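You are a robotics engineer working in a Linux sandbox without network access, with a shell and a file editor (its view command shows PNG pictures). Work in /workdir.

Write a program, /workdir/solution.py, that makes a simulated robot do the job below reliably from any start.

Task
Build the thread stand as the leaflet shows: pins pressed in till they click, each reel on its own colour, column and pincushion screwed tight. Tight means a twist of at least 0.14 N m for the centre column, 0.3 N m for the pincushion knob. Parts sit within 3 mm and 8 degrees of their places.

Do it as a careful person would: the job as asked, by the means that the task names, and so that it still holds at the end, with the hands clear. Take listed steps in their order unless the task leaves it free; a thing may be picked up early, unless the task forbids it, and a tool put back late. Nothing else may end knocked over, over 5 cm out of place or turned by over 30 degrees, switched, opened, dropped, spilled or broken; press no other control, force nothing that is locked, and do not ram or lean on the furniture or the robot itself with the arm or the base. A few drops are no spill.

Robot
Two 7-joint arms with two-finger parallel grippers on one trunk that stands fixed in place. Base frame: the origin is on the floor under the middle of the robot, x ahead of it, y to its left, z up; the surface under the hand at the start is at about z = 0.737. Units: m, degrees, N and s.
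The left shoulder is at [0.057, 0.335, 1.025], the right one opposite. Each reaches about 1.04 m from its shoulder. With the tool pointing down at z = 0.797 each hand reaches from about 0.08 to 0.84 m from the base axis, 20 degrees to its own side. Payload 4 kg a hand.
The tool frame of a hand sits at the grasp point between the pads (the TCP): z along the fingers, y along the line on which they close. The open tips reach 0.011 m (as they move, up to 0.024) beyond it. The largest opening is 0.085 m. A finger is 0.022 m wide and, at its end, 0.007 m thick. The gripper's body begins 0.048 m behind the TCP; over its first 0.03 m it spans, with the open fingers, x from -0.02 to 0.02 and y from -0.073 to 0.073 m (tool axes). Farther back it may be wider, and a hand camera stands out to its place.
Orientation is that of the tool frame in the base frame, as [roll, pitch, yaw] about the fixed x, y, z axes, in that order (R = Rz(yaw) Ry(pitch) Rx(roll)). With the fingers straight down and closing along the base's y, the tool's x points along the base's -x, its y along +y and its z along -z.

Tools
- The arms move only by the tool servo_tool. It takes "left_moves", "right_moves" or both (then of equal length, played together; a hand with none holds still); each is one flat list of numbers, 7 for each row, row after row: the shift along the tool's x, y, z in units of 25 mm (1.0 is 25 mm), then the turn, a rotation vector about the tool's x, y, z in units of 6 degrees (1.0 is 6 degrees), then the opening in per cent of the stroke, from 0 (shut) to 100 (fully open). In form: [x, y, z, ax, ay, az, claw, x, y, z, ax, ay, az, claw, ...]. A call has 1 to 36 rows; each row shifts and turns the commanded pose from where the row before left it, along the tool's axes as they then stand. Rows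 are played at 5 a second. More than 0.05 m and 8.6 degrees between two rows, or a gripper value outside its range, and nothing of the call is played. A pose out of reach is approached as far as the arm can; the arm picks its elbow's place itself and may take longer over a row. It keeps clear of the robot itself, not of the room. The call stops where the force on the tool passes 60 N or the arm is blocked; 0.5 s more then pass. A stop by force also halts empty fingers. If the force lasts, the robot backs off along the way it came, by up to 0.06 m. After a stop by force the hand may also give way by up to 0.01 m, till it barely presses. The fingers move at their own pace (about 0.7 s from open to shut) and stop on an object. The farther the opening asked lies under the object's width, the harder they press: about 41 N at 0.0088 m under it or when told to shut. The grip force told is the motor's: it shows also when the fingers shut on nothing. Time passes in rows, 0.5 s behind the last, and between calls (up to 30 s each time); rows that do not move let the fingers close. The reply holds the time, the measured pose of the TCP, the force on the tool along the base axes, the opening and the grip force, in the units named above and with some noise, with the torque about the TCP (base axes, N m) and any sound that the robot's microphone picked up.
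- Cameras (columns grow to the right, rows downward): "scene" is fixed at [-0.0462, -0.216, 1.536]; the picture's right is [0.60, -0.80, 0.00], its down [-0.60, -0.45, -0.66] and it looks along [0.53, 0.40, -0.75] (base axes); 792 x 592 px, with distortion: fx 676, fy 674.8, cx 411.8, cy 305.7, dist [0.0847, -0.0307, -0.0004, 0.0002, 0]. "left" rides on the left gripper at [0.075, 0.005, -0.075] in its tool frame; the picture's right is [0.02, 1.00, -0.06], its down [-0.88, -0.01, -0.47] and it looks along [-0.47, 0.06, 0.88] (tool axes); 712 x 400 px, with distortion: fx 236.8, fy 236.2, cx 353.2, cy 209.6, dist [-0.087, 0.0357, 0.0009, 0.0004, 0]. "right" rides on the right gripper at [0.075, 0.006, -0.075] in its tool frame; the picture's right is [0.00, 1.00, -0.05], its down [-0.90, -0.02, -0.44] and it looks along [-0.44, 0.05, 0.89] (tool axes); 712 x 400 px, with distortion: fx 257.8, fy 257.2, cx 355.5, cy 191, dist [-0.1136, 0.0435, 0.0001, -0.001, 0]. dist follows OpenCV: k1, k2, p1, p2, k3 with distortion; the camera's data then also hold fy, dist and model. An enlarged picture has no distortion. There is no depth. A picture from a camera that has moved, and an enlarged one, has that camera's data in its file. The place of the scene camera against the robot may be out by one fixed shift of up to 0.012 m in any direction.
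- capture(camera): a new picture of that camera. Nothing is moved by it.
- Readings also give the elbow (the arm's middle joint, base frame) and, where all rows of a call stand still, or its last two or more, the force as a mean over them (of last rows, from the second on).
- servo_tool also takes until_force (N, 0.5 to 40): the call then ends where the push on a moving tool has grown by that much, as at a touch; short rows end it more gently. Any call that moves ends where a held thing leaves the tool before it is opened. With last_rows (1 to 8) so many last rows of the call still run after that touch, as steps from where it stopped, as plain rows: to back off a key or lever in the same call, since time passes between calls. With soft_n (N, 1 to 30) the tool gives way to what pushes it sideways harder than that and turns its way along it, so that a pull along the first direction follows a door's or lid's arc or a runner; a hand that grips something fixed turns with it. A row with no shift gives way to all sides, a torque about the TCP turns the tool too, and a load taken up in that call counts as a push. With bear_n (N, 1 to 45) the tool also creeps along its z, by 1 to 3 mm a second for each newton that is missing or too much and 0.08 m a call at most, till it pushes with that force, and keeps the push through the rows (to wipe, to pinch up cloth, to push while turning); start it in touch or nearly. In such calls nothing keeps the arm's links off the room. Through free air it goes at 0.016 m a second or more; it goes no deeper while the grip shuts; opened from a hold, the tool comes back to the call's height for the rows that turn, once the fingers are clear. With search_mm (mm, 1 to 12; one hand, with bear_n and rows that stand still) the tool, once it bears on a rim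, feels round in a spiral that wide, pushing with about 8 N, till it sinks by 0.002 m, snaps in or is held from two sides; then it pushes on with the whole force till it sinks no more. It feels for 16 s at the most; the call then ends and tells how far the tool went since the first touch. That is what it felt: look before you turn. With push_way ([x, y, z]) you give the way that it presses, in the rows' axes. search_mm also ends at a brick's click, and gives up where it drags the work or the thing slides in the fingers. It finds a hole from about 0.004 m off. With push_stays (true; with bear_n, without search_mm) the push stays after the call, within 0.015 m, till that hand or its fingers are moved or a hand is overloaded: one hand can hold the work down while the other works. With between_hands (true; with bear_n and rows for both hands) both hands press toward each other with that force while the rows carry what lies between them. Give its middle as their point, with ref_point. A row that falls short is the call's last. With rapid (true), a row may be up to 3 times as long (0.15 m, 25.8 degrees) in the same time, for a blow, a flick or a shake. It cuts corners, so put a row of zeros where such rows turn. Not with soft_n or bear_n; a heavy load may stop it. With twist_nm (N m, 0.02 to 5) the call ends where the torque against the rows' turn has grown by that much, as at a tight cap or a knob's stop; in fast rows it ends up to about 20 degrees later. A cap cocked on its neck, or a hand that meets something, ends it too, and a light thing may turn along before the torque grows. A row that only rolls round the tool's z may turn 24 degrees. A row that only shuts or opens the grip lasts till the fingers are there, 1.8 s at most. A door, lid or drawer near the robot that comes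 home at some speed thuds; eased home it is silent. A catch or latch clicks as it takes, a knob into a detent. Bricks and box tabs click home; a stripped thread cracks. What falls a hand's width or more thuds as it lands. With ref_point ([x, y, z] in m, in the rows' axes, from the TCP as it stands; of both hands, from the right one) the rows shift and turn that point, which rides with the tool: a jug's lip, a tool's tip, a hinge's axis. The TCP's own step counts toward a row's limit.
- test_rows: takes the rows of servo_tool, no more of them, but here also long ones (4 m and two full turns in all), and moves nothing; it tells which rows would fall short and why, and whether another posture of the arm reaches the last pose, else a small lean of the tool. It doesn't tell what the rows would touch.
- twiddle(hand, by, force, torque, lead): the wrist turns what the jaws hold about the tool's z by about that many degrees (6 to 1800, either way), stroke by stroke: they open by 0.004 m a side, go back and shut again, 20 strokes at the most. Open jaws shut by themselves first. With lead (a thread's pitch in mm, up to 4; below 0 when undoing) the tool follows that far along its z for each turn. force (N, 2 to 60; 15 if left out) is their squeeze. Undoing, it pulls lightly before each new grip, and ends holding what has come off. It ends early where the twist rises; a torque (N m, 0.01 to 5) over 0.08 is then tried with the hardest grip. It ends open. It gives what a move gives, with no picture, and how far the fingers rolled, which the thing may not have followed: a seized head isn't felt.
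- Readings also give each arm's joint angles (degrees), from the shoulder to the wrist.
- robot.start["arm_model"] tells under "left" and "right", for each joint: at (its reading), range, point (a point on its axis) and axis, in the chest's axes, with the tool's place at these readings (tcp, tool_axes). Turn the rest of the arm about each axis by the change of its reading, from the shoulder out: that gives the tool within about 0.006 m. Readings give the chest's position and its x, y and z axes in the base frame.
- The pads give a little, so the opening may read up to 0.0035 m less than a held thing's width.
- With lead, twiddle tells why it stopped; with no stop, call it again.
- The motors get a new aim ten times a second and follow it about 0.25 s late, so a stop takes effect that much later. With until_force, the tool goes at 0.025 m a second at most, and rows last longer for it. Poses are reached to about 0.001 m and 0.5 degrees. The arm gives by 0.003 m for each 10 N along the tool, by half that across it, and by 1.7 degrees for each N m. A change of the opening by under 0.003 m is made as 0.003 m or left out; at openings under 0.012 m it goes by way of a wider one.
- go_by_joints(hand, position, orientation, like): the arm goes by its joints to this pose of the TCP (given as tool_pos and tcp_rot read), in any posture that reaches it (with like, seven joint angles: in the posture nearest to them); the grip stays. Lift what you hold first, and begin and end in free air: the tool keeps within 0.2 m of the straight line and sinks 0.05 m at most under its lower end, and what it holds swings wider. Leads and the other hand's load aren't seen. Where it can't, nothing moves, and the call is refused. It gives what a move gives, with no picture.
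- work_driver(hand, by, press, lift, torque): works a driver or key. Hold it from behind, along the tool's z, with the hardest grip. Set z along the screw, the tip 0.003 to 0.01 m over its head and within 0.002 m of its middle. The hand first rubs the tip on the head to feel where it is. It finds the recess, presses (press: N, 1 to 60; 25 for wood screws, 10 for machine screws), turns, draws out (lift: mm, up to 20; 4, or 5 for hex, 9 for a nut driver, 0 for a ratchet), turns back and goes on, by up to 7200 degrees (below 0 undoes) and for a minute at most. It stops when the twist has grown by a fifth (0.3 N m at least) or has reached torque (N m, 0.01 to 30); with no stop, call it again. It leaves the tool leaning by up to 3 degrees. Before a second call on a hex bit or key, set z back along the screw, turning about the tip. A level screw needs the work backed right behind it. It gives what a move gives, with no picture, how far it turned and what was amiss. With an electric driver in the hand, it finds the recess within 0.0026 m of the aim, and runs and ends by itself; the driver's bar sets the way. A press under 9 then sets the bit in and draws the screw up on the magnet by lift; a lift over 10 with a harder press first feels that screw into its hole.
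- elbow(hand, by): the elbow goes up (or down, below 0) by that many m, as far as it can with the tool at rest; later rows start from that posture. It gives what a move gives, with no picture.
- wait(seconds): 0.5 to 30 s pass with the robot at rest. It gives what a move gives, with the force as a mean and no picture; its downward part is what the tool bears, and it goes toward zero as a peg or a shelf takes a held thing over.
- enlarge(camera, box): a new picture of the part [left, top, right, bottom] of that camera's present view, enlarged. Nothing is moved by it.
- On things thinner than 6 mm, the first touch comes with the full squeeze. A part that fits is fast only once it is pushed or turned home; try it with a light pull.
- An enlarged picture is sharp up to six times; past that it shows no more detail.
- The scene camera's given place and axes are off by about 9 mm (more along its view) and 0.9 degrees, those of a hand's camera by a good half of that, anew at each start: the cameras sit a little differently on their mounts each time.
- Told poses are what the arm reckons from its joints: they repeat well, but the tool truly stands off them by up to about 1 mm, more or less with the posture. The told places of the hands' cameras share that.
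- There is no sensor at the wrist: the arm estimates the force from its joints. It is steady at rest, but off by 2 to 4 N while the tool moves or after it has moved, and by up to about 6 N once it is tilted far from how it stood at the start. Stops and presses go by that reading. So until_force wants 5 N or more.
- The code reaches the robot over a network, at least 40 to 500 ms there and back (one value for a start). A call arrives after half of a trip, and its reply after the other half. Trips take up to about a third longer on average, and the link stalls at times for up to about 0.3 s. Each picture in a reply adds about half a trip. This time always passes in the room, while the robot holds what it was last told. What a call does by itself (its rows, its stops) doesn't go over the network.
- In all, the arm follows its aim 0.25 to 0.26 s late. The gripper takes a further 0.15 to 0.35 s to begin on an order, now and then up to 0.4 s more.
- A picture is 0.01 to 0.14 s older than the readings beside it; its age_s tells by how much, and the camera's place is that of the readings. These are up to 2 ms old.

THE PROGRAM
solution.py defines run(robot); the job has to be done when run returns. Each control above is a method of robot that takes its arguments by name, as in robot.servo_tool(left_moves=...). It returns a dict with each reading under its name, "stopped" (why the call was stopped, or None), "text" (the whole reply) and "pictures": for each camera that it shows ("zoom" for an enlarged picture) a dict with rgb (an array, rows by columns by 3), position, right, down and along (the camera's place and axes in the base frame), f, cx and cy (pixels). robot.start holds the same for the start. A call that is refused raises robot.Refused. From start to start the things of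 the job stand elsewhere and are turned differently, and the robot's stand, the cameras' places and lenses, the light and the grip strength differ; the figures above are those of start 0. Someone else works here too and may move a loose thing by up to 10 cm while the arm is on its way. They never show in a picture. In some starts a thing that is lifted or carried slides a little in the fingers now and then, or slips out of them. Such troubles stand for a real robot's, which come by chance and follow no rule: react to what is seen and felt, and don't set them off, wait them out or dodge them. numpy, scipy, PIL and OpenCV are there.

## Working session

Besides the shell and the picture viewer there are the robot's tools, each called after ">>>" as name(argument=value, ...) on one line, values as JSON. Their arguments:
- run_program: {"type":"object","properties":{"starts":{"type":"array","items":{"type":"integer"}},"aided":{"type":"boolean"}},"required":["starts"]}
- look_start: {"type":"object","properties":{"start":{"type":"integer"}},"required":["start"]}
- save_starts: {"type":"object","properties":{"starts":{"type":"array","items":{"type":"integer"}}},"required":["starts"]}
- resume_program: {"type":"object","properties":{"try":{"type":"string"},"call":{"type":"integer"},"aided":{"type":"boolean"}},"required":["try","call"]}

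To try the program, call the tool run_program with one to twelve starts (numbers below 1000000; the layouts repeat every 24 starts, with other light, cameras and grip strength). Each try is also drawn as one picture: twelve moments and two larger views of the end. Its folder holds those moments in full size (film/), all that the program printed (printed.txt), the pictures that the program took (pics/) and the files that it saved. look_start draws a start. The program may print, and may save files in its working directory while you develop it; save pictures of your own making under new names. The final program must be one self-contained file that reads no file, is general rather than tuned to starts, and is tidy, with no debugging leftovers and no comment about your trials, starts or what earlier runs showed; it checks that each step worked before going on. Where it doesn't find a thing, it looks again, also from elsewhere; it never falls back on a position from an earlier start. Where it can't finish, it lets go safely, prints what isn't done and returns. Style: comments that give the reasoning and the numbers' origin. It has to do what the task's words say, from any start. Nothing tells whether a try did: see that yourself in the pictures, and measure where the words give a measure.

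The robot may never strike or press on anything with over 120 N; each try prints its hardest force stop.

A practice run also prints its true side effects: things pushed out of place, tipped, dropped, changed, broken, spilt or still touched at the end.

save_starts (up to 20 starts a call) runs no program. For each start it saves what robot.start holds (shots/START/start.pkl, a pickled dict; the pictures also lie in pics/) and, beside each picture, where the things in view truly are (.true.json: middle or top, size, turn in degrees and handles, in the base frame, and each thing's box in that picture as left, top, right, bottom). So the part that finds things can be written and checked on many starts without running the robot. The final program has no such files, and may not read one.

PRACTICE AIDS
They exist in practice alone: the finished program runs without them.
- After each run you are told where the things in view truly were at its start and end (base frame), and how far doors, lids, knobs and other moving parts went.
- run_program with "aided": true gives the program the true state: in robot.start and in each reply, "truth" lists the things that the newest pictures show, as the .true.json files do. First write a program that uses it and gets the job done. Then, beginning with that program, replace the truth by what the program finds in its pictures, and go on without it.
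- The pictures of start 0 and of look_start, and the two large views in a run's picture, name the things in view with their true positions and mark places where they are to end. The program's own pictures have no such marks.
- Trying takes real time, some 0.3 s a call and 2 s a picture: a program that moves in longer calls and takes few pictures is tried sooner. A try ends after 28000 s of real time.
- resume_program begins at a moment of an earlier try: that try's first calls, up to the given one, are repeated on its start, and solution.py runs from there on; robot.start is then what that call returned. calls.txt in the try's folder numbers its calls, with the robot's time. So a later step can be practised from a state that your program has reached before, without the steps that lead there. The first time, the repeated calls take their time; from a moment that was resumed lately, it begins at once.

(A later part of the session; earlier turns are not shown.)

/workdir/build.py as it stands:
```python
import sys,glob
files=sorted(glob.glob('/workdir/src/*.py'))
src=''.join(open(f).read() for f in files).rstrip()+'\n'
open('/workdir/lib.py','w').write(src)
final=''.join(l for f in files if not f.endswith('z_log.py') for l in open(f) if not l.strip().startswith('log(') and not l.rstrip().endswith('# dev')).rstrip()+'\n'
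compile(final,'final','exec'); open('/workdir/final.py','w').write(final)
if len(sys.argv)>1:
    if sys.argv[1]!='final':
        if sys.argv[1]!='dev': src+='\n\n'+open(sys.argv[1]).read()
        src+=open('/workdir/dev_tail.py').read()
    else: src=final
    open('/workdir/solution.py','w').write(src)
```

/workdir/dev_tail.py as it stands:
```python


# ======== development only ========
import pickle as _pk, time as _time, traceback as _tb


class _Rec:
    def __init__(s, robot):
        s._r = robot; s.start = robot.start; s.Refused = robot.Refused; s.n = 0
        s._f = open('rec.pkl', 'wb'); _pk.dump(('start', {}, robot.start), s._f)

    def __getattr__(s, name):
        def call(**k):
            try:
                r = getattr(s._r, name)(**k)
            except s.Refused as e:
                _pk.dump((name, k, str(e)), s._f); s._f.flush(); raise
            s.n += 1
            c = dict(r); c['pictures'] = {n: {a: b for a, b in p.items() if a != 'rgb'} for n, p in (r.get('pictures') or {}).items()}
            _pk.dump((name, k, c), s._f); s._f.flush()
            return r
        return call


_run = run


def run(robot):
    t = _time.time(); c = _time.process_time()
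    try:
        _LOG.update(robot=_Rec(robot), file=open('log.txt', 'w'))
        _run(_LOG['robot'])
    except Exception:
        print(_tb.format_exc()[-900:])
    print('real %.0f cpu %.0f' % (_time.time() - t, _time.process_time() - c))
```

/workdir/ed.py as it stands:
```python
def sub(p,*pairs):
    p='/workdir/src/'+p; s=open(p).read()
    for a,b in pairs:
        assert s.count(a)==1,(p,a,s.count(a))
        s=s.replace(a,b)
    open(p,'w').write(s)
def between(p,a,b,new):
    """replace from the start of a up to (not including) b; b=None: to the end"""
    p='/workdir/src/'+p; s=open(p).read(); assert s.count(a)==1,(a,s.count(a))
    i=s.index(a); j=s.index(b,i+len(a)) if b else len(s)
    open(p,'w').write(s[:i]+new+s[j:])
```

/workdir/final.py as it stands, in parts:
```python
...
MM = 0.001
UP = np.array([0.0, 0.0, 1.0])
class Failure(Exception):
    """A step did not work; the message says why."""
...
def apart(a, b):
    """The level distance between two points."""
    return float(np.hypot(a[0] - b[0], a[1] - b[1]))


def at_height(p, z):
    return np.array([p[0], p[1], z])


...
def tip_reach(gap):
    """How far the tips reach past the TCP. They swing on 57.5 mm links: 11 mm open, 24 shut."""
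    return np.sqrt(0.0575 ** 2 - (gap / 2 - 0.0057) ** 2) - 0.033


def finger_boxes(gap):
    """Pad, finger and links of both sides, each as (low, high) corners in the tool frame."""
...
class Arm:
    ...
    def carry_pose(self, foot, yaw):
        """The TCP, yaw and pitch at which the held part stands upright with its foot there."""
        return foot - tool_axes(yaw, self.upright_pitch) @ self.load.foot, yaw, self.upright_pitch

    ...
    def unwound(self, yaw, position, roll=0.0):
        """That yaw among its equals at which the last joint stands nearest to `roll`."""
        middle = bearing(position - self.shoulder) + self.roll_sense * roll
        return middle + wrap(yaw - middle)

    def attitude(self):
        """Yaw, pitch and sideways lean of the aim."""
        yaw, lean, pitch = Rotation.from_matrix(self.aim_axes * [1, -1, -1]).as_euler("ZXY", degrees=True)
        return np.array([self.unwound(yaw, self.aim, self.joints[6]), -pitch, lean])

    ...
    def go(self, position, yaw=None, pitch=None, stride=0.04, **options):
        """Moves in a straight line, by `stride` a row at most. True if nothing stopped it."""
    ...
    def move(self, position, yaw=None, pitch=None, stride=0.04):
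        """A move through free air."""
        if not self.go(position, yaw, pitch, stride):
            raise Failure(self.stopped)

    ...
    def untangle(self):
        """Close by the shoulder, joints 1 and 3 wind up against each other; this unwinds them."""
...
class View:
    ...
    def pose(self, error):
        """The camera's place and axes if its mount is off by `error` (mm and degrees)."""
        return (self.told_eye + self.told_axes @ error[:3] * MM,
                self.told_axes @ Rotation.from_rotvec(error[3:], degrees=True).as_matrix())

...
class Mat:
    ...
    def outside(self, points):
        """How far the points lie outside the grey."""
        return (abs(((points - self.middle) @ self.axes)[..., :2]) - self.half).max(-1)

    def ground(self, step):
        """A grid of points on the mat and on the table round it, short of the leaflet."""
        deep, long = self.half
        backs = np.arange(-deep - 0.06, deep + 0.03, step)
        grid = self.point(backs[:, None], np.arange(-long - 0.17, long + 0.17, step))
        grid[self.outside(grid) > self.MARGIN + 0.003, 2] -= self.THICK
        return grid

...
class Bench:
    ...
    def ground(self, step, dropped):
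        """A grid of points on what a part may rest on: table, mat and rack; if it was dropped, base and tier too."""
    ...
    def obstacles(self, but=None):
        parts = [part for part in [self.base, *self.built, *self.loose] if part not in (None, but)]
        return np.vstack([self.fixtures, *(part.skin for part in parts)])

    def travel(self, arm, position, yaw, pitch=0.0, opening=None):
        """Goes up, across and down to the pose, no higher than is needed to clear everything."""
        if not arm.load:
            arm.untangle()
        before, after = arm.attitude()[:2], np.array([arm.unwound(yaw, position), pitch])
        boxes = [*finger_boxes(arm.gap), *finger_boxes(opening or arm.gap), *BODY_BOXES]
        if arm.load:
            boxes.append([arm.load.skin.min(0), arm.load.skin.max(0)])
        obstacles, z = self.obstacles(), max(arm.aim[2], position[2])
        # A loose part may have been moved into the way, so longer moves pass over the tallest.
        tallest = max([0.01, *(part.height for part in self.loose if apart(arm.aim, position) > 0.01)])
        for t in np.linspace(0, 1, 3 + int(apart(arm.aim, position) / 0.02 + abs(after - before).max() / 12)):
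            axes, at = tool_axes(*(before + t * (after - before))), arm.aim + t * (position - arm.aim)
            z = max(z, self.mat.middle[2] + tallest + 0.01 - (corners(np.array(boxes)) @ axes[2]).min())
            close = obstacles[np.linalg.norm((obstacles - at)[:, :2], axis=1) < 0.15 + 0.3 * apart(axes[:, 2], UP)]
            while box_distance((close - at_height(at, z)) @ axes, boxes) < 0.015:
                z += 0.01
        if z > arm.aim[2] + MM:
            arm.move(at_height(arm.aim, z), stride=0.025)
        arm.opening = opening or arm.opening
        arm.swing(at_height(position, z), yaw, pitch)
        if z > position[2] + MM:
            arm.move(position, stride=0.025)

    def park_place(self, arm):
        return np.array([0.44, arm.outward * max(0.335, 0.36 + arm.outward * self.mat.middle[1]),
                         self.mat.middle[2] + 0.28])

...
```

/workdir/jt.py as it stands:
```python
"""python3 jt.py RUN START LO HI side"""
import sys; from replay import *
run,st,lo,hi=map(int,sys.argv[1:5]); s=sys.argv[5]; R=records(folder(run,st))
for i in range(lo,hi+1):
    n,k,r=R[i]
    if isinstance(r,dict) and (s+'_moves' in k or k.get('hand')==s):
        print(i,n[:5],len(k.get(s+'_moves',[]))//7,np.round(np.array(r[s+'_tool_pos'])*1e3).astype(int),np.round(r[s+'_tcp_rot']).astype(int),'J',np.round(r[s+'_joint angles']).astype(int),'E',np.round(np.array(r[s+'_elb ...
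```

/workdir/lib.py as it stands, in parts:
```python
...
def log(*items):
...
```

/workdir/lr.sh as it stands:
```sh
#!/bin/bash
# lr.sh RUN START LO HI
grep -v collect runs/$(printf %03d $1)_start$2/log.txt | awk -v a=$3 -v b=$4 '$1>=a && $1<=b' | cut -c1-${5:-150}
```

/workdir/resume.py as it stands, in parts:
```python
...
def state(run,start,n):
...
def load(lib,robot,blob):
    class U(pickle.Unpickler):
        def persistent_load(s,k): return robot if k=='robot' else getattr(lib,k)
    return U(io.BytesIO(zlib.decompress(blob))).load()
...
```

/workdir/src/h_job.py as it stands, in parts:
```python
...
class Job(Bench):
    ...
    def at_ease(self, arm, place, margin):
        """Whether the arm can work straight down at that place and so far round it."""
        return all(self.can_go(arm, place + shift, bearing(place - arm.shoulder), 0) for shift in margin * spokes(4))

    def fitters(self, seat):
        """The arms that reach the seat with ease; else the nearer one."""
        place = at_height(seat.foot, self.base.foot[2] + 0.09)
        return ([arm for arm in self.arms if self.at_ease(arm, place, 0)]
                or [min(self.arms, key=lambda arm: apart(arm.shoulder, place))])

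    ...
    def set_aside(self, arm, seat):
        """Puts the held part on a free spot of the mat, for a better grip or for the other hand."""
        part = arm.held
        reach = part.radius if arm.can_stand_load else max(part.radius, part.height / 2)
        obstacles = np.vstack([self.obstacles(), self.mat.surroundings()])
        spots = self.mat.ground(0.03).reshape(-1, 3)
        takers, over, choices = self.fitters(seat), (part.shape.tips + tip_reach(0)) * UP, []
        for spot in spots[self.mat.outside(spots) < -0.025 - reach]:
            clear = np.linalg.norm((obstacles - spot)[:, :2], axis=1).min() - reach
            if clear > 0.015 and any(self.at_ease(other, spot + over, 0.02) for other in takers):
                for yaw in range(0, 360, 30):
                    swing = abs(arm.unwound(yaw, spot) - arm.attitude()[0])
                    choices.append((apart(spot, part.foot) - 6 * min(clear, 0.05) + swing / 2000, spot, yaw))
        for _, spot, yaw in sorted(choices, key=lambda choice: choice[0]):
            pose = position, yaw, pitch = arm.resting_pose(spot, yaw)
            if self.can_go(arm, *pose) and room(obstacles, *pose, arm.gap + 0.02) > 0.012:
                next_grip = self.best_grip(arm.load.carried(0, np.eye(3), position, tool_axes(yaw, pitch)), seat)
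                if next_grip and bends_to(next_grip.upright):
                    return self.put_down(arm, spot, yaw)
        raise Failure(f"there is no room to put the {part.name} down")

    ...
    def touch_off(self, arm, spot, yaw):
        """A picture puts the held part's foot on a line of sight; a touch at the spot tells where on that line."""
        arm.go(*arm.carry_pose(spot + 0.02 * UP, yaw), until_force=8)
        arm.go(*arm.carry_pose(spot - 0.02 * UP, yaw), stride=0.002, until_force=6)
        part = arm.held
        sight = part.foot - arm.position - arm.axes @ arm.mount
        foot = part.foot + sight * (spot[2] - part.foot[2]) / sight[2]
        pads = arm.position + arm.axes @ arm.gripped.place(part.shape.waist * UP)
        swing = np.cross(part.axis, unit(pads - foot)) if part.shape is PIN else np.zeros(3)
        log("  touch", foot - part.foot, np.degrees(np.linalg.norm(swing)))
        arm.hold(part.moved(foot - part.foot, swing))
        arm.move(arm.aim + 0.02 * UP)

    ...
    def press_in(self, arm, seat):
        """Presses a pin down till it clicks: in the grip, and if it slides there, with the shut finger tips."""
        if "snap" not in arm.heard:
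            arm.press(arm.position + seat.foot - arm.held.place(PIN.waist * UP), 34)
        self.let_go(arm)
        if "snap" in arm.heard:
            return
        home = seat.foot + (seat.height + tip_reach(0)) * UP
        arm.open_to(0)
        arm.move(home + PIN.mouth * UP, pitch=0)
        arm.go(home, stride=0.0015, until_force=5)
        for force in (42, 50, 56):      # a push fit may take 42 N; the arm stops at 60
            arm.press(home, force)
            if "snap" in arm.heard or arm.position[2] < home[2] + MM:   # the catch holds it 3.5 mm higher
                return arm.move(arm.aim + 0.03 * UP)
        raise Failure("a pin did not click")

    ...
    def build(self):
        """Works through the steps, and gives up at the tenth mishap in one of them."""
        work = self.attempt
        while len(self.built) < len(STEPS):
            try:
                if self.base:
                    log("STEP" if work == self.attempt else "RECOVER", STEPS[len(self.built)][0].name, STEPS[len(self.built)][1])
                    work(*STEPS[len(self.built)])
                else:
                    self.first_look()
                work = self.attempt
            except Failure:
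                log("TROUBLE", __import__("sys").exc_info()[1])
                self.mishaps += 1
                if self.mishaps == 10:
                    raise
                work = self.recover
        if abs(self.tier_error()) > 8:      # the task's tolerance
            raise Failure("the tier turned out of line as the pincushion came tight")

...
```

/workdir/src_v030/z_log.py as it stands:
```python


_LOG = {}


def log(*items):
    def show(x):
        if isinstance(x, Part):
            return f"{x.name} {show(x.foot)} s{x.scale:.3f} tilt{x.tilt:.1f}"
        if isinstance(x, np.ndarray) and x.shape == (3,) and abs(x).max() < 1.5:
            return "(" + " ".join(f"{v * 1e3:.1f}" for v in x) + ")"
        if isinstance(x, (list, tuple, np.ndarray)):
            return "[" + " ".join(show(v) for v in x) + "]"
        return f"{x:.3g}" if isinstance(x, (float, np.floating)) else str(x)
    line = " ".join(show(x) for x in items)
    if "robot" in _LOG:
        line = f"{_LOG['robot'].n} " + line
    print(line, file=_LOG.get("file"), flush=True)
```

```bash
cd /workdir && ./lr.sh 34 1030 260 1500 130 | grep -v -E "base base|  sight|RECOVER|collect (reel|bobbin|tier|pinc)" | awk '!(/collect pin/ && /tilt[0-3]\.[0-9] /)' | cut -c1-130
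```

```text
261   seated (-0.0 -0.1 0.3) 0 0.728
261 STEP pin 3
272 inspect pin (689.1 417.4 753.6) s0.964 tilt0.0 0.632 (-0.1 -0.1 0.4) [0.563 0.725 0.596]
272 pick left -12.7 50 0 0
278   gap 1.52e-05 (0.6 0.1 0.4) 
280   load SLID (0.3 -0.2 -0.0) [0.669 0.896] (2.5 -0.3 -3.4) 6.04
283 TROUBLE the pin slipped out of the fingers
360   seated (0.3 0.0 1.0) -0.1 -0.0434
360 STEP pin 3
373 inspect pin (696.0 455.3 754.2) s0.960 tilt0.0 0.687 (-0.2 -0.3 1.3) [0.648 0.735 0.674]
373 pick left -12.7 50 0 0
379   gap 3.83e-05 (0.1 0.1 -0.1) 
381   load SLID (-0.2 -0.2 -0.0) [0.56 0.705] (1.2 -0.2 -2.3) 3.05
385   load SLID (-0.3 -0.4 -0.0) [0.552 0.697] (2.7 -0.4 -3.0) 8.99
388   touch (-2.1 -2.1 -3.8) 8.65
393   down (-0.3 -0.2 11.5) stopped in row 5 (le 
394   feel (1.0 1.0 7.6)  
395   press (0.0 0.7 46.9)  
402   press (-2.4 0.9 -2.0)  snap
405   seated (0.1 0.2 -1.9) -0 0.674
405 STEP pin 4
415 inspect pin (702.7 492.7 753.8) s0.961 tilt0.0 0.596 (-0.4 -0.4 0.4) [0.491 0.603 0.682]
415 pick left -12.6 90 0 0
421   gap 3.21e-05 (-0.1 -0.2 0.0) 
423   load SLID (0.3 -0.2 -0.0) [0.558 0.891] (2.8 -0.2 -3.4) 8.97
427   load SLID (-0.3 0.1 0.0) [0.535 0.709] (4.7 0.0 -2.3) 11.9
430   touch (0.5 -1.7 -2.1) 7.57
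435   down (0.3 -0.1 11.8) stopped in row 6 (le 
436   feel (-0.7 4.2 7.8)  
437   press (-0.9 2.7 47.2)  
444   press (-1.8 0.5 -2.0)  snap
447   seated (-0.0 0.2 -1.9) 0 0.668
447 STEP pin 5
459 inspect pin (643.4 242.5 756.8) s0.961 tilt90.0 0.75 (0.1 0.1 0.7) [0.752 0.742 0.755]
459 pick left 9.14 161 -25 65
465   gap 3.29e-05 (-0.1 -0.4 0.2) 
466 aside (676.8 224.2 798.8) 300 64.9
475   load (-0.1 -1.0 -0.0) [0.647 0.647] (-0.0 -1.0 -0.1) 0.0226
484 TROUBLE go_by_joints was refused: it found no way there; nothing moved
559   seated (0.0 -0.0 9.3) 0.3 -0.0329
559 STEP pin 5
575 inspect pin (689.9 202.5 753.6) s0.960 tilt0.0 0.74 (-0.2 -0.1 0.3) [0.784 0.751 0.692]
575 pick left -12.6 190 0 0
581   gap 4.06e-05 (0.0 0.2 -0.4) 
582 TROUBLE the pin slipped out of the fingers
659   seated (-0.1 0.3 -2.2) 0.1 -0.0712
659 STEP pin 5
673 inspect pin (690.0 206.8 756.3) s0.956 tilt89.4 0.712 (-0.2 0.1 1.0) [0.746 0.746 0.645]
673 pick left -3.02 98.9 -25 64.4
679   gap 6.17e-05 (0.1 -0.2 0.3) 
680 aside (676.9 224.0 799.0) 300 64.5
681 TROUBLE the pin slipped out of the fingers
757   seated (0.2 -0.3 1.9) -0.1 -0.0885
757 STEP pin 5
773 inspect pin (687.3 213.5 755.9) s0.963 tilt87.0 0.282 (-0.1 -0.3 0.7) [0.793 -0.00225 0.0554]
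773 TROUBLE the pin is not where it was
847   seated (-0.2 -0.2 -3.3) -0 -0.123
847 STEP pin 5
861 inspect pin (623.1 203.4 756.6) s0.963 tilt89.7 0.77 (0.1 0.4 1.3) [0.887 0.731 0.714]
861 pick left -2.65 101 -35 54.7
867   gap 2.31e-05 (-0.5 -0.0 0.4) 
868 aside (677.0 223.9 802.7) 300 54.9
875   load SLID (-0.4 -0.4 0.0) [0.672 0.814] (13.4 -0.0 13.5) 18.4
889 inspect pin (685.0 210.8 753.8) s0.963 tilt2.6 0.0912 (-4.5 8.2 0.9) [0.164 -0.00733 0.117]
889 TROUBLE the pin is not where it was
968   seated (0.2 0.0 -1.4) -0 -0.0899
968 STEP pin 5
984 inspect pin (714.2 163.5 757.0) s0.962 tilt90.0 0.739 (-0.3 0.5 1.0) [0.745 0.743 0.73]
984 pick left -1.27 122 -25 65
990   gap 2.68e-05 (0.1 -0.1 -0.1) 
991 aside (677.0 223.9 798.8) 300 65.3
998   load (-0.2 -1.2 -0.0) [0.666 0.667] (-0.0 -1.1 0.0) 0.287
1015 inspect pin (688.9 202.3 753.8) s0.960 tilt0.0 0.8 (-0.1 -0.9 0.9) [0.901 0.78 0.71]
1015 pick left -12.6 190 0 0
1021   gap 3.9e-05 (0.4 -0.3 -0.0) 
1023   load SLID (0.4 -0.0 -0.0) [0.53 0.823] (2.7 -0.0 -3.2) 8.97
1026 TROUBLE the pin slipped out of the fingers
1098   seated (0.4 -0.2 0.4) 0.1 -0.0695
1098 STEP pin 5
1115 inspect pin (439.3 104.6 756.4) s0.963 tilt89.9 0.812 (0.4 0.8 0.3) [0.851 0.808 0.784]
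1115 pick left -3.41 109 -25 64.9
1122   gap 2.36e-05 (0.1 -0.5 0.3) 
1123 aside (384.4 81.9 798.4) 60 65.4
1124 TROUBLE the pin slipped out of the fingers
1199   seated (-0.1 -0.1 1.2) 0 -0.105
1199 STEP pin 5
1216 inspect pin (441.3 113.4 756.3) s0.963 tilt89.9 0.807 (0.7 0.5 -0.8) [0.854 0.789 0.788]
1216 pick left -3.43 105 -25 64.9
1223   gap 2.34e-05 (-0.3 0.3 0.2) 
1224 aside (389.8 111.5 799.3) 60 64.7
1229   load (-0.3 -0.1 0.0) [0.735 0.738] (-0.0 -0.2 -0.3) 0.0279
1244 TROUBLE go_by_joints was refused: it found no way there; nothing moved
1324   seated (-0.2 0.2 -0.6) -0 -0.0183
1324 STEP pin 5
1342 inspect pin (401.6 132.7 753.7) s0.961 tilt0.0 0.787 (0.3 0.5 1.2) [0.744 0.79 0.818]
1342 pick left -13.2 170 0 0
1348   gap 3.49e-05 (-0.2 -0.2 0.7) 
1349 TROUBLE the pin slipped out of the fingers
1426   seated (0.3 0.1 -3.8) 0.1 -0.0821
1426 STEP pin 5
1445 inspect pin (401.4 133.9 754.0) s0.960 tilt2.4 0.794 (0.5 -0.0 1.4) [0.768 0.798 0.816]
1445 pick left -13.2 170 0 0
1452   gap 3.92e-05 (0.7 0.2 0.5) 
1454   load SLID (0.2 0.2 -0.0) [0.654 0.854] (2.5 0.3 -3.6) 6.01
1457   load SLID (0.7 0.0 0.0) [0.597 0.752] (2.3 -0.0 -2.4) 6.04
1460   touch (2.4 -0.2 -3.5) 5.71
1465   down (-0.5 -0.3 9.5) stopped in row 7 (le 
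1466   feel (-0.4 -0.2 7.7)  
1467   press (-1.7 0.6 46.7)  
1474   press (-2.9 -0.8 -0.6)  snap
1477   seated (-0.1 0.4 -1.1) 0 0.598
1477 STEP reel 0
1488 inspect red reel (515.6 355.0 753.4) s0.977 tilt0.0 0.849 (0.6 -0.7 -1.1) [0.829 0.841 0.835]
1488 pick left -12.3 310 0 0
1494   gap 0.000103 (0.2 -0.3 0.4) 
1496   load (0.0 -0.2 0.0) [0.679 0.689] (-0.0 -0.3 -0.6) -1.04
```

```bash
cd /workdir && python3 jt.py 34 1030 466 492 left | cut -c1-170; grep -h "go_by_joints" runs/0{28,30,34}_*/calls.txt | wc -l; grep -c "go_by_joints" runs/034_*/calls.txt; grep -h "press" runs/0{27,28,30,34}_*/log.txt | awk '{z=$5; gsub(/\)/,"",z); if (z<20) print z, $6, $7}' | sort -n | tr '\n' ';'
```

```text
466 servo 6 [600 257 812] [180  25 162] J [   3   37   -2  112  -34    8 -133] E [ 314  324 1360] F [-1  0 -2] 
467 servo 4 [600 257 859] [-180   25  162] J [   7   32    4  109  -30   17 -139] E [ 279  310 1384] F [ 0  1 -2] 
468 servo 10 [620 248 859] [-180    2  106] J [   8   44    2   77   -5   58 -110] E [ 349  294 1329] F [0 2 0] 
469 servo 10 [639 240 860] [180 -20  51] J [ 19  43   2  83  24  49 -84] E [ 330  241 1335] F [ 1  2 -1] 
470 servo 10 [657 233 858] [180 -42  -4] J [ 42  43  44 116  53 -24 -71] E [ 281  144 1331] F [ 1 -1 -2] 
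471 elbow 0 [658 233 859] [180 -42  -4] J [ 29  38  24 116  30 -16 -42] E [ 291  211 1356] F [0 1 2] 
472 servo 10 [677 224 859] [180 -65 -60] J [ -7  56  15  96  85 -72 -33] E [ 406  377 1260] F [ 0 -3 -2] 
473 elbow 0 [678 224 860] [180 -65 -60] J [-13  55   5  96  89 -65 -32] E [ 395  412 1265] F [ 2 -2  1] 
474 servo 4 [677 225 829] [180 -65 -60] J [-13  59   5  95  87 -65 -29] E [ 409  418 1242] F [2 0 1] 
476 servo 6 [676 224 811] [180 -65 -60] J [-14  61   4  95  87 -65 -27] E [ 417  421 1229] F [ 3 -3  1] 
477 servo 8 [677 224 800] [180 -65 -60] J [-14  62   4  94  86 -65 -26] E [ 422  423 1219] F [ 1 -3  0] 
478 servo 2 [677 224 800] [-179  -65  -61] J [-13  62   4  95  86 -64 -26] E [ 421  421 1221] F [ 2 -2  0] 
479 servo 7 [676 223 863] [-179  -65  -61] J [-13  54   4  96  89 -64 -32] E [ 392  413 1269] F [-1 -1  0] 
480 servo 3 [676 223 871] [180 -65 -60] J [-13  54   4  96  90 -65 -34] E [ 389  413 1274] F [ 2 -2  2] 
481 servo 10 [710 234 871] [-180  -32 -115] J [  -2   75   18   15  134 -107  -63] E [ 467  352 1130] F [ 2 -1 -1] 
482 servo 10 [712 234 871] [-179  -30 -120] J [  -3   80   19    2  134 -112  -64] E [ 474  356 1097] F [ 0 -2  0] 
484 servo 5 [710 234 882] [-180  -30 -119] J [  -3   79   19    1  134 -114  -65] E [ 473  357 1102] F [ 1 -1 -1] 
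486 servo 2 [710 234 882] [-180  -30 -119] J [  -3   79   19    1  134 -114  -65] E [ 473  357 1101] F [ 1  0 -1] 
487 servo 7 [708 234 902] [-179  -29 -119] J [  -3   77   27    2  125 -115  -66] E [ 471  355 1114] F [ 0 -1 -2] 
492 servo 5 [706 234 918] [-179  -29 -119] J [  -2   76   40    2  112 -116  -67] E [ 468  354 1123] F [ 1  1 -1] 
16
runs/034_start1011/calls.txt:1
runs/034_start1013/calls.txt:0
runs/034_start1016/calls.txt:0
runs/034_start1019/calls.txt:0
runs/034_start1021/calls.txt:0
runs/034_start1023/calls.txt:0
runs/034_start1028/calls.txt:2
runs/034_start1030/calls.txt:3
-25.7  ;-3.0 [-2.4 -0.6;-2.9 [0.1 1;-2.9 [2.9 1.3;-2.8 [-1 -0.3;-2.7 [-1.9 -1.6;-2.6 [-1.1 -0.4;-2.6 [-2.3 -0.2;-2.5 [-1.2 -0.5;-2.5 [0.7 1;-2.4 [-0.5 0;-2.4 snap ;-2.3 [-0.4 -0.2;-2.1 [0.7 0.9;-2.0 [0 -1.7;-2.0 snap ;-2.0 snap ;-1.1 [0.4 0;-0.6 snap ;
```

View /workdir/runs/034_start1013/film.png

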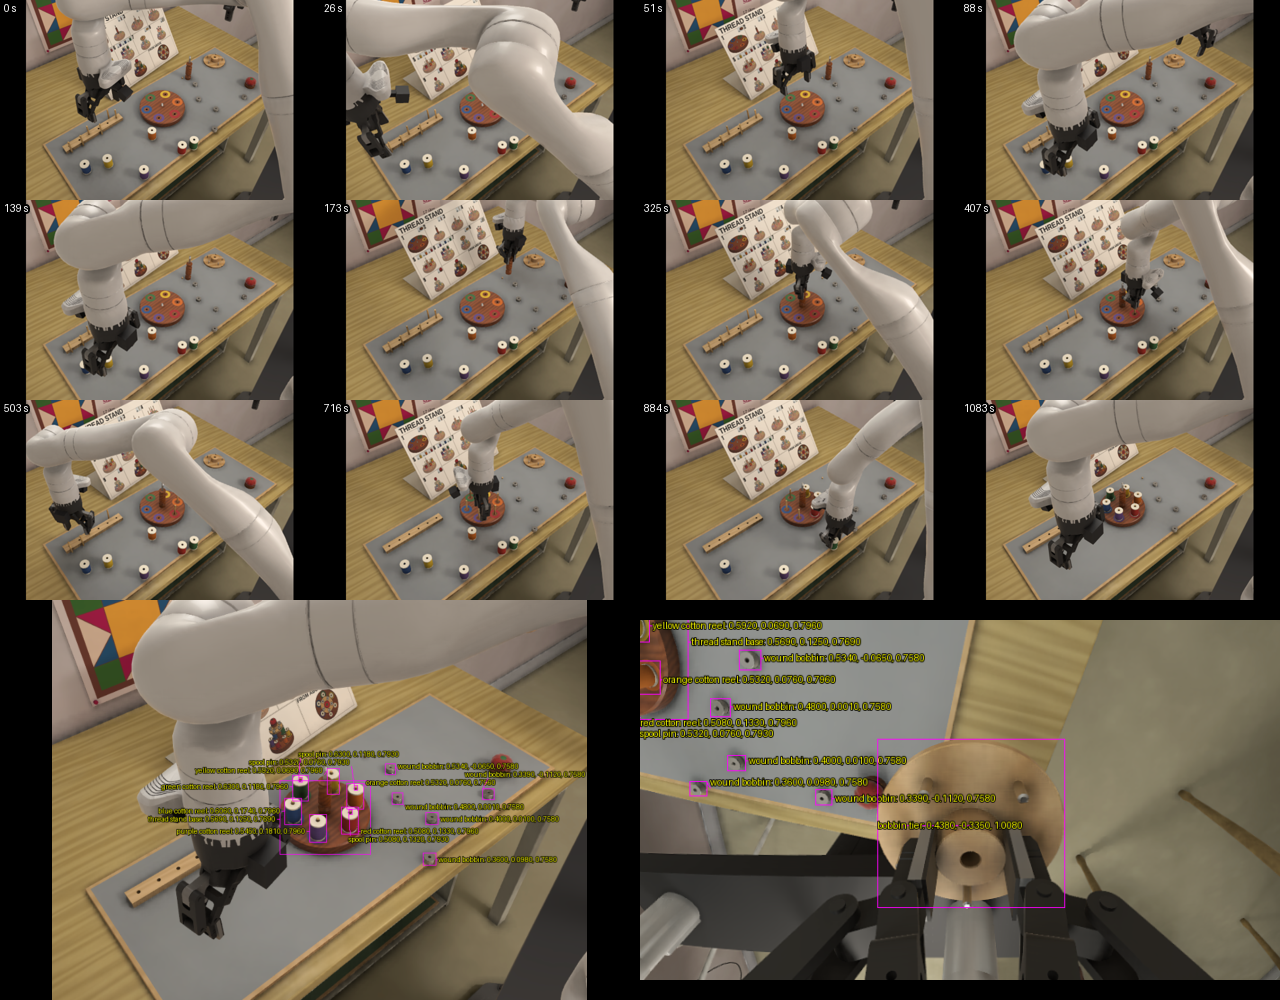

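```bash
cd /workdir && cat > st.py <<'E'
"""job states after the first look, for all full runs"""
import glob,sys,resume
def firsts():
    out=[]
    for d in sorted(glob.glob('runs/0*_start*')):
        run,st=int(d[5:8]),int(d.split('start')[1])
        if run not in (26,27,28,30,34) or (run==26 and st in (15,22)): continue
        n=[int(l.split()[0]) for l in open(d+'/log.txt') if 'STEP' in l][0]
        out.append((run,st,n))
    return out
if __name__=='__main__':
    if len(sys.argv)>1: resume.state(*map(int,sys.argv[1:4]))
    else:
        for f in firsts(): print(*f)
E
python3 st.py | wc -l; python3 st.py | OMP_NUM_THREADS=1 timeout 570 xargs -P2 -L1 python3 st.py | wc -l
```

```text
32
32
```

```bash
cd /workdir && cat > /tmp/edit.py <<'E'
import sys; sys.path.insert(0,'/workdir')
from ed import *
sub('h_job.py',
('''        arm.go(*arm.carry_pose(spot - 0.02 * UP, yaw), stride=0.002, until_force=6)
        part = arm.held
''','''        if arm.go(*arm.carry_pose(spot - 0.04 * UP, yaw), stride=0.002, until_force=6):
            raise Failure(f"the {arm.load.name} touches nothing")
        part = arm.held
'''),
('''            if "snap" in arm.heard or arm.position[2] < home[2] + MM:   # the catch holds it 3.5 mm higher
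                return arm.move(arm.aim + 0.03 * UP)
''','''            if arm.position[2] < home[2] - 0.006 and "snap" not in arm.heard:
                raise Failure("a pin fell over")
            if arm.position[2] < home[2] + MM or "snap" in arm.heard:   # the catch holds it 3.5 mm higher
                return arm.move(at_height(arm.aim, home[2] + 0.03))
'''),
('gives up at the tenth mishap','gives up at the twentieth mishap'),
('self.mishaps == 10','self.mishaps == 20'))
between('h_job.py','        spots = self.mat.ground(0.03)','        for _, spot, yaw in sorted(','''        spots = self.mat.ground(0.02).reshape(-1, 3)
        spots = spots[self.mat.outside(spots) < -min(0.025 + reach, 0.06)]
        takers, over, choices = self.fitters(seat), (part.shape.tips + tip_reach(0)) * UP, []
        for spot, clear in zip(spots, KDTree(obstacles[:, :2]).query(spots[:, :2])[0] - reach):
            if clear > 0.008:
                # All drawbacks are weighed as so many metres of carrying.
                strain = sum(not any(self.at_ease(taker, spot + over, margin) for taker in takers)
                             for margin in (0.005, 0.02))
                cost = apart(spot, part.foot) - 6 * min(clear, 0.05) + strain
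                choices += [(cost + abs(arm.unwound(yaw, spot) - now) / 2000, spot, yaw) for yaw in range(0, 360, 30)]
''')
sub('h_job.py',('''        part = arm.held
        reach = part.radius if''','''        part, now = arm.held, arm.attitude()[0]
        reach = part.radius if'''))
between('g_bench.py','    def travel(','        boxes = [*finger_boxes(arm.gap)','''    def travel(self, arm, position, yaw, pitch=0.0, opening=None):
        """Goes up, across and down to the pose."""
        if not arm.load:
            arm.untangle()
        old_yaw, old_pitch, _ = arm.attitude()
        if abs(arm.unwound(yaw, position) - old_yaw) > 30:      # a wrist that turns while it is bent far may flip over
            if abs(old_pitch) > 20:
                self.cross(arm, arm.aim, old_yaw, 0, opening)
            if abs(pitch) > 20:
                self.cross(arm, position, yaw, 0, opening)
        self.cross(arm, position, yaw, pitch, opening)
        if arm.aim[2] > position[2] + 1.5 * MM:
            arm.move(position, stride=0.025)

    def cross(self, arm, position, yaw, pitch, opening):
        """Goes up and across to over the pose, no higher than is needed to clear everything."""
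        before, after = arm.attitude()[:2], np.array([arm.unwound(yaw, position), pitch])
''')
sub('g_bench.py',('''        if z > position[2] + MM:
            arm.move(position, stride=0.025)
''',''),
('''        return np.array([0.44, arm.outward * max(0.335, 0.36 + arm.outward * self.mat.middle[1]),
''','''        """High over the arm's own end of the mat, which leaves the middle to the other arm."""
        return np.array([0.44, arm.outward * max(0.42, 0.36 + arm.outward * self.mat.middle[1]),
'''))
E
python3 /tmp/edit.py && python3 build.py && python3 names.py final.py | tail -3; python3 st.py | OMP_NUM_THREADS=1 timeout 560 xargs -P2 -L1 python3 st.py | wc -l; ls runs/*/state*.bin | wc -l
```

```text
unused attrs set()
unknown attrs {'reshape', 'THICK', 'STEP', 'sum', 'append', 'MARGIN'}
long lines []
0
39
```

```bash
cd /workdir && ls src && wc -l src/*.py final.py && cat build.py && cat st.py | head -60
```

```text
a_head.py
b_hand.py
c_arm.py
d_view.py
e_parts.py
f_mat.py
g_bench.py
h_job.py
z_log.py
    72 src/a_head.py
    46 src/b_hand.py
   195 src/c_arm.py
   146 src/d_view.py
   274 src/e_parts.py
    68 src/f_mat.py
   272 src/g_bench.py
   541 src/h_job.py
    18 src/z_log.py
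  1589 final.py
  3221 total
import sys,glob
files=sorted(glob.glob('/workdir/src/*.py'))
src=''.join(open(f).read() for f in files).rstrip()+'\n'
open('/workdir/lib.py','w').write(src)
final=''.join(l for f in files if not f.endswith('z_log.py') for l in open(f) if not l.strip().startswith('log(') and not l.rstrip().endswith('# dev')).rstrip()+'\n'
compile(final,'final','exec'); open('/workdir/final.py','w').write(final)
if len(sys.argv)>1:
    if sys.argv[1]!='final':
        if sys.argv[1]!='dev': src+='\n\n'+open(sys.argv[1]).read()
        src+=open('/workdir/dev_tail.py').read()
    else: src=final
    open('/workdir/solution.py','w').write(src)
"""job states after the first look, for all full runs"""
import glob,sys,resume
def firsts():
    out=[]
    for d in sorted(glob.glob('runs/0*_start*')):
        run,st=int(d[5:8]),int(d.split('start')[1])
        if run not in (26,27,28,30,34) or (run==26 and st in (15,22)): continue
        n=[int(l.split()[0]) for l in open(d+'/log.txt') if 'STEP' in l][0]
        out.append((run,st,n))
    return out
if __name__=='__main__':
    if len(sys.argv)>1: resume.state(*map(int,sys.argv[1:4]))
    else:
        for f in firsts(): print(*f)
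```

```bash
cd /workdir && cat src/a_head.py src/b_hand.py src/c_arm.py
```

```text
"""Builds the thread stand: column, pins, reels, bobbin tier, bobbins, pincushion.

The hand cameras are first calibrated on the marks that their views of the table
have in common. Every part is then found by fitting the outline of its model to
the pictures, looked at again from close by before it is taken, and measured once
more in the fingers, from the same pose as its seat. Heights, forces and sounds
tell whether it went home, and a last look confirms it. After any mishap the whole
bench is looked over anew, and the part is taken up again wherever it now lies.

Lengths are in metres and angles in degrees unless a name says otherwise.
"""
import itertools
from collections import Counter, namedtuple
from contextlib import suppress

import cv2
import numpy as np
from scipy import ndimage
from scipy.optimize import least_squares, linear_sum_assignment
from scipy.spatial import KDTree
from scipy.spatial.transform import Rotation

MM = 0.001
UP = np.array([0.0, 0.0, 1.0])


class Failure(Exception):
    """A step did not work; the message says why."""


def unit(v):
    return v / np.maximum(np.linalg.norm(v, axis=-1, keepdims=True), 1e-12)


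def heading(angle):
    """The level unit vector at that bearing."""
    a = np.radians(angle)
    return np.stack([np.cos(a), np.sin(a), 0 * a], -1)


def spokes(count):
    return heading(np.linspace(0, 360, int(count), endpoint=False))


def square(reach):
    """Level shifts by up to `reach` each way, a mm apart."""
    ticks = np.arange(-reach, reach + MM / 2, MM)
    return np.array(list(itertools.product(ticks, ticks, [0])))


def bearing(v):
    return np.degrees(np.arctan2(v[1], v[0]))


def wrap(angle, period=360.0):
    return (angle + period / 2) % period - period / 2


def apart(a, b):
    """The level distance between two points."""
    return float(np.hypot(a[0] - b[0], a[1] - b[1]))


def at_height(p, z):
    return np.array([p[0], p[1], z])


def tool_axes(yaw, pitch=0.0, lean=0.0):
    """Fingers down, camera side toward `yaw`; a positive pitch raises the camera side."""
    return Rotation.from_euler("ZXY", [yaw, lean, -pitch], degrees=True).as_matrix() * [1, -1, -1]


# ---------------------------------------------------------------- the hand's bulk

WIDEST = 0.085      # the largest opening
PITCHES = (-42, 68)     # as far as the wrist bends and the camera clears the table


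def bends_to(pitch, more=0):
    """Whether the hand can take that pitch, or one within `more` of it."""
    return PITCHES[0] - more < pitch < PITCHES[1] + more


def tip_reach(gap):
    """How far the tips reach past the TCP. They swing on 57.5 mm links: 11 mm open, 24 shut."""
    return np.sqrt(0.0575 ** 2 - (gap / 2 - 0.0057) ** 2) - 0.033


def finger_boxes(gap):
    """Pad, finger and links of both sides, each as (low, high) corners in the tool frame."""
    side, tip = gap / 2 / MM, tip_reach(gap) / MM
    one = np.array([[(-11, side, tip - 38), (11, side + 8, tip)],
                    [(-14, side + 6, tip - 45), (14, side + 14, tip - 10)],
                    [(-20, side, -50), (20, side + 33, tip - 37)]]) * MM
    return np.concatenate([one, np.sort(one * [1, -1, 1], axis=1)])


BODY_BOXES = np.array([[(-20, -73, -78), (20, 73, -48)],        # knuckles
                       [(-38, -73, -140), (38, 73, -70)],       # palm
                       [(40, -30, -130), (108, 30, -60)],       # camera
                       [(-75, -50, -190), (75, 50, -140)],      # flange
                       [(-55, -55, -360), (55, 55, -190)]]) * MM  # wrist


def corners(boxes):
    return np.array([list(itertools.product(*box.T)) for box in boxes])


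def box_distance(points, boxes):
    """The least distance from any point to any box; below 0 inside."""
    least = np.inf
    for low, high in boxes:
        out = np.maximum(low - points, points - high)
        gaps = np.linalg.norm(np.maximum(out, 0), axis=1) + np.minimum(out.max(1), 0)
        least = min(least, gaps.min(initial=np.inf))
    return least


# ---------------------------------------------------------------- the arms

class Arm:
    """One arm with its camera. Rows are relative, so the commanded pose is tracked as `aim`."""

    def __init__(self, robot, side):
        self.robot, self.side = robot, side
        self.outward = 1 if side == "left" else -1
        self.heard = ""
        self.read(robot.start)
        model = robot.start["arm_model"][side]
        joints = np.array(model["point"])
        self.shoulder = joints[1] + robot.start["chest position"]
        self.upper, self.fore, self.hand = np.linalg.norm(
            np.diff([joints[1], joints[3], joints[5], model["tcp"]], axis=0), axis=1)
        self.roll_sense = np.sign(model["axis"][6][2])
        self.aim, self.aim_axes, self.opening = self.position, self.axes, WIDEST
        self.lens = robot.start["pictures"][side]
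        self.mount = (self.lens["position"] - self.position) @ self.axes
        self.mount_axes = self.axes.T @ camera_axes(self.lens)
        self.mount_error = np.zeros(6)
        self.gripped = self.load = None     # the part in the tool's frame: as it was taken, and as it is now

    def read(self, reply):
        def reading(name):
            return np.array(reply[f"{self.side}_{name}"], float)

        self.position, self.torque, self.elbow = map(reading, ("tool_pos", "torque", "elbow"))
        self.axes = Rotation.from_euler("xyz", reading("tcp_rot"), degrees=True).as_matrix()
        self.gap, self.joints = float(reading("finger_gap")), reading("joint angles")
        self.stopped = reply["stopped"] or ""
        self.heard += str(reply.get("heard") or "")

    def call(self, tool, **arguments):
        try:
            reply = getattr(self.robot, tool)(**arguments)
        except self.robot.Refused as refusal:
            self.follow(1.0)
            raise Failure(f"{tool} was refused: {refusal}") from None
        self.read(reply)
        return reply

    @property
    def held(self):
        return self.load.carried(0, np.eye(3), self.position, self.axes)

    def hold(self, part):
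        self.load = part.carried(self.position, self.axes, 0, np.eye(3))

    @property
    def holds_by_ends(self):
        return abs(self.load.axis[1]) > 0.7

    @property
    def upright_pitch(self):
        """The pitch at which the held part stands upright."""
        return np.degrees(np.arctan2(self.load.axis[0], -self.load.axis[2]))

    @property
    def can_stand_load(self):
        return not self.holds_by_ends and bends_to(self.upright_pitch, 3)

    def carry_pose(self, foot, yaw):
        """The TCP, yaw and pitch at which the held part stands upright with its foot there."""
        return foot - tool_axes(yaw, self.upright_pitch) @ self.load.foot, yaw, self.upright_pitch

    def resting_pose(self, spot, yaw):
        """The pose at which the held part stands on the spot, or lies on it if the wrist does not bend so far."""
        pitch = self.upright_pitch
        if not self.can_stand_load:
            pitch = 0.0 if self.holds_by_ends else np.clip(pitch - 90 * np.sign(pitch), *PITCHES)
        axes = tool_axes(yaw, pitch)
        # A slanted finger may reach below a short part, which then has a few mm to fall.
        hand = corners(np.array([*finger_boxes(self.gap), *BODY_BOXES])) @ axes[2]
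        height = max(0.3 * MM - (self.load.skin @ axes[2]).min(), 1.5 * MM - hand.min())
        return at_height(spot - axes @ self.load.middle, spot[2] + height), yaw, pitch

    def reaches(self, position, yaw, pitch=0.0):
        """Whether the pose lies well within the joints' ranges, with the elbow up."""
        axes = tool_axes(yaw, pitch)
        to_wrist = position - self.hand * axes[:, 2] - self.shoulder
        span = np.linalg.norm(to_wrist)
        if not 0.257 < span < self.upper + self.fore - 0.025:   # the elbow folds to 0.245 m
            return False
        hinge = unit(np.cross(UP, to_wrist))
        at_wrist = np.arccos((span ** 2 + self.fore ** 2 - self.upper ** 2) / (2 * span * self.fore))
        forearm = Rotation.from_rotvec(hinge * at_wrist).apply(to_wrist / span) @ axes
        return forearm[2] > np.cos(np.radians(105)) and abs(bearing(forearm)) < 162

    def unwound(self, yaw, position, roll=0.0):
        """That yaw among its equals at which the last joint stands nearest to `roll`."""
        middle = bearing(position - self.shoulder) + self.roll_sense * roll
        return middle + wrap(yaw - middle)

    def attitude(self):
        """Yaw, pitch and sideways lean of the aim."""
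        yaw, lean, pitch = Rotation.from_matrix(self.aim_axes * [1, -1, -1]).as_euler("ZXY", degrees=True)
        return np.array([self.unwound(yaw, self.aim, self.joints[6]), -pitch, lean])

    def play(self, poses, **options):
        """Sends the poses as rows, at the present opening. True if nothing stopped them."""
        for first in range(0, len(poses), 36):
            rows = []
            for position, axes in poses[first:first + 36]:
                turn = Rotation.from_matrix(self.aim_axes.T @ axes).as_rotvec(degrees=True)
                rows += [*((position - self.aim) @ self.aim_axes / 0.025), *(turn / 6), 100 * self.opening / WIDEST]
                self.aim, self.aim_axes = position, axes
            self.call("servo_tool", **{f"{self.side}_moves": [float(x) for x in rows]}, **options)
            if self.stopped:
                self.follow(1.0)
                break
        if self.load and (self.gap < self.load.width / 3 or "left the tool" in self.stopped):
            name, self.load = self.load.name, None
            raise Failure(f"the {name} slipped out of the fingers")
        return not self.stopped

    def follow(self, share):
        """Draws the aim toward the measured pose; the next move then makes up the difference."""
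        turn = Rotation.from_matrix(self.aim_axes.T @ self.axes).as_rotvec()
        self.aim = self.aim + share * (self.position - self.aim)
        self.aim_axes = self.aim_axes @ Rotation.from_rotvec(share * turn).as_matrix()

    def go(self, position, yaw=None, pitch=None, stride=0.04, **options):
        """Moves in a straight line, by `stride` a row at most. True if nothing stopped it."""
        start, before = self.aim, self.attitude()
        after = np.array([before[0] if yaw is None else self.unwound(yaw, position),
                          before[1] if pitch is None else pitch, 0.0])
        rows = max(np.linalg.norm(position - start) / stride, np.linalg.norm(after - before) / 8.3)
        # Half steps at both ends spare a held part the jerk; the last row stands still.
        steps = np.r_[0.5, np.ones(int(rows)), 0.5, 0.0]
        poses = [(start + t * (position - start), tool_axes(*(before + t * (after - before))))
                 for t in np.cumsum(steps) / steps.sum()]
        if not self.play(poses, **options):
            return False
        # Moves land with a steady bias of some tenths of a mm and as much scatter: average it.
        self.follow(0.5 if np.linalg.norm(self.position - self.aim) < 1.5 * MM else 1.0)
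        return True

    def move(self, position, yaw=None, pitch=None, stride=0.04):
        """A move through free air."""
        if not self.go(position, yaw, pitch, stride):
            raise Failure(self.stopped)

    def swing(self, position, yaw, pitch):
        """A long move. As the wrist rolls the elbow drifts aside, toward the wall perhaps, so it is raised often."""
        start, before = self.aim, self.attitude()[:2]
        turn = [self.unwound(yaw, position), pitch] - before
        legs = 1 + int(abs(turn[0]) / 70 + apart(start, position) / 0.6)
        for t in np.arange(1, legs + 1) / legs:
            self.move(start + t * (position - start), *(before + t * turn))
            aside = unit(np.cross(UP, self.position - self.hand * self.axes[:, 2] - self.shoulder))
            if abs((self.elbow - self.shoulder) @ aside) > 0.045:
                with suppress(Failure):     # it may be as high as the robot's own mast allows
                    self.call("elbow", hand=self.side, by=0.2)

    def press(self, point, force):
        """Bears straight down over the point with nearly that force, and eases off again."""
        # The arm yields, the more the farther it reaches, and a third as much outward as upward.
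        reach = at_height(point - self.shoulder, 0)
        give = force * (0.3 + reach @ reach) * MM * (UP + unit(reach) / 3)
        end = at_height(point, self.position[2]) - give
        # A side load jams a pin in its hole; somewhere on a small circle there is none.
        path = [*np.linspace(end + give, end, 10), *(end + 0.002 * spokes(8)), end]
        self.play([(position, self.aim_axes) for position in path])
        log("  press", self.position - point, self.stopped[:40], self.heard)
        self.go(at_height(point, self.position[2]), stride=0.008)

    def untangle(self):
        """Close by the shoulder, joints 1 and 3 wind up against each other; this unwinds them."""
        if max(abs(self.joints[[0, 2, 4]])) > 95:
            self.move(self.aim + 0.1 * UP)     # go_by_joints may sink by 0.05 m
            roll = self.roll_sense * (self.attitude()[0] - bearing(self.aim - self.shoulder))
            self.call("go_by_joints", hand=self.side, position=self.position.tolist(),
                      orientation=Rotation.from_matrix(self.axes).as_euler("xyz", degrees=True).tolist(),
                      like=[0, 25, 0, 90, 0, 65, float(roll)])
            self.follow(1.0)

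    def open_to(self, gap):
        self.opening = float(np.clip(gap, 0, WIDEST))
        self.play([(self.aim, self.aim_axes)] * 2)

    def look(self, point, radius):
        """An enlarged picture that shows `radius` round the point, as far as the camera sees it."""
        lens = self.lens
        ray = ((point - self.position) @ self.axes - self.mount) @ self.mount_axes
        flat = ray[:2] / ray[2]
        distortion = np.polyval([*lens["dist"][1::-1], 1], min(flat @ flat, 2.0))
        middle = [lens["cx"], lens["cy"]] + lens["f"] * flat * distortion
        size = np.array(lens["rgb"].shape[1::-1])
        half = size * np.clip(lens["f"] * radius / ray[2] / size[1], 1 / 12, 1 / 2)
        middle = np.clip(middle, half, size - half)
        box = [int(round(x)) for x in (*(middle - half), *(middle + half))]
        return View(self, self.robot.enlarge(camera=self.side, box=box)["pictures"]["zoom"])
```

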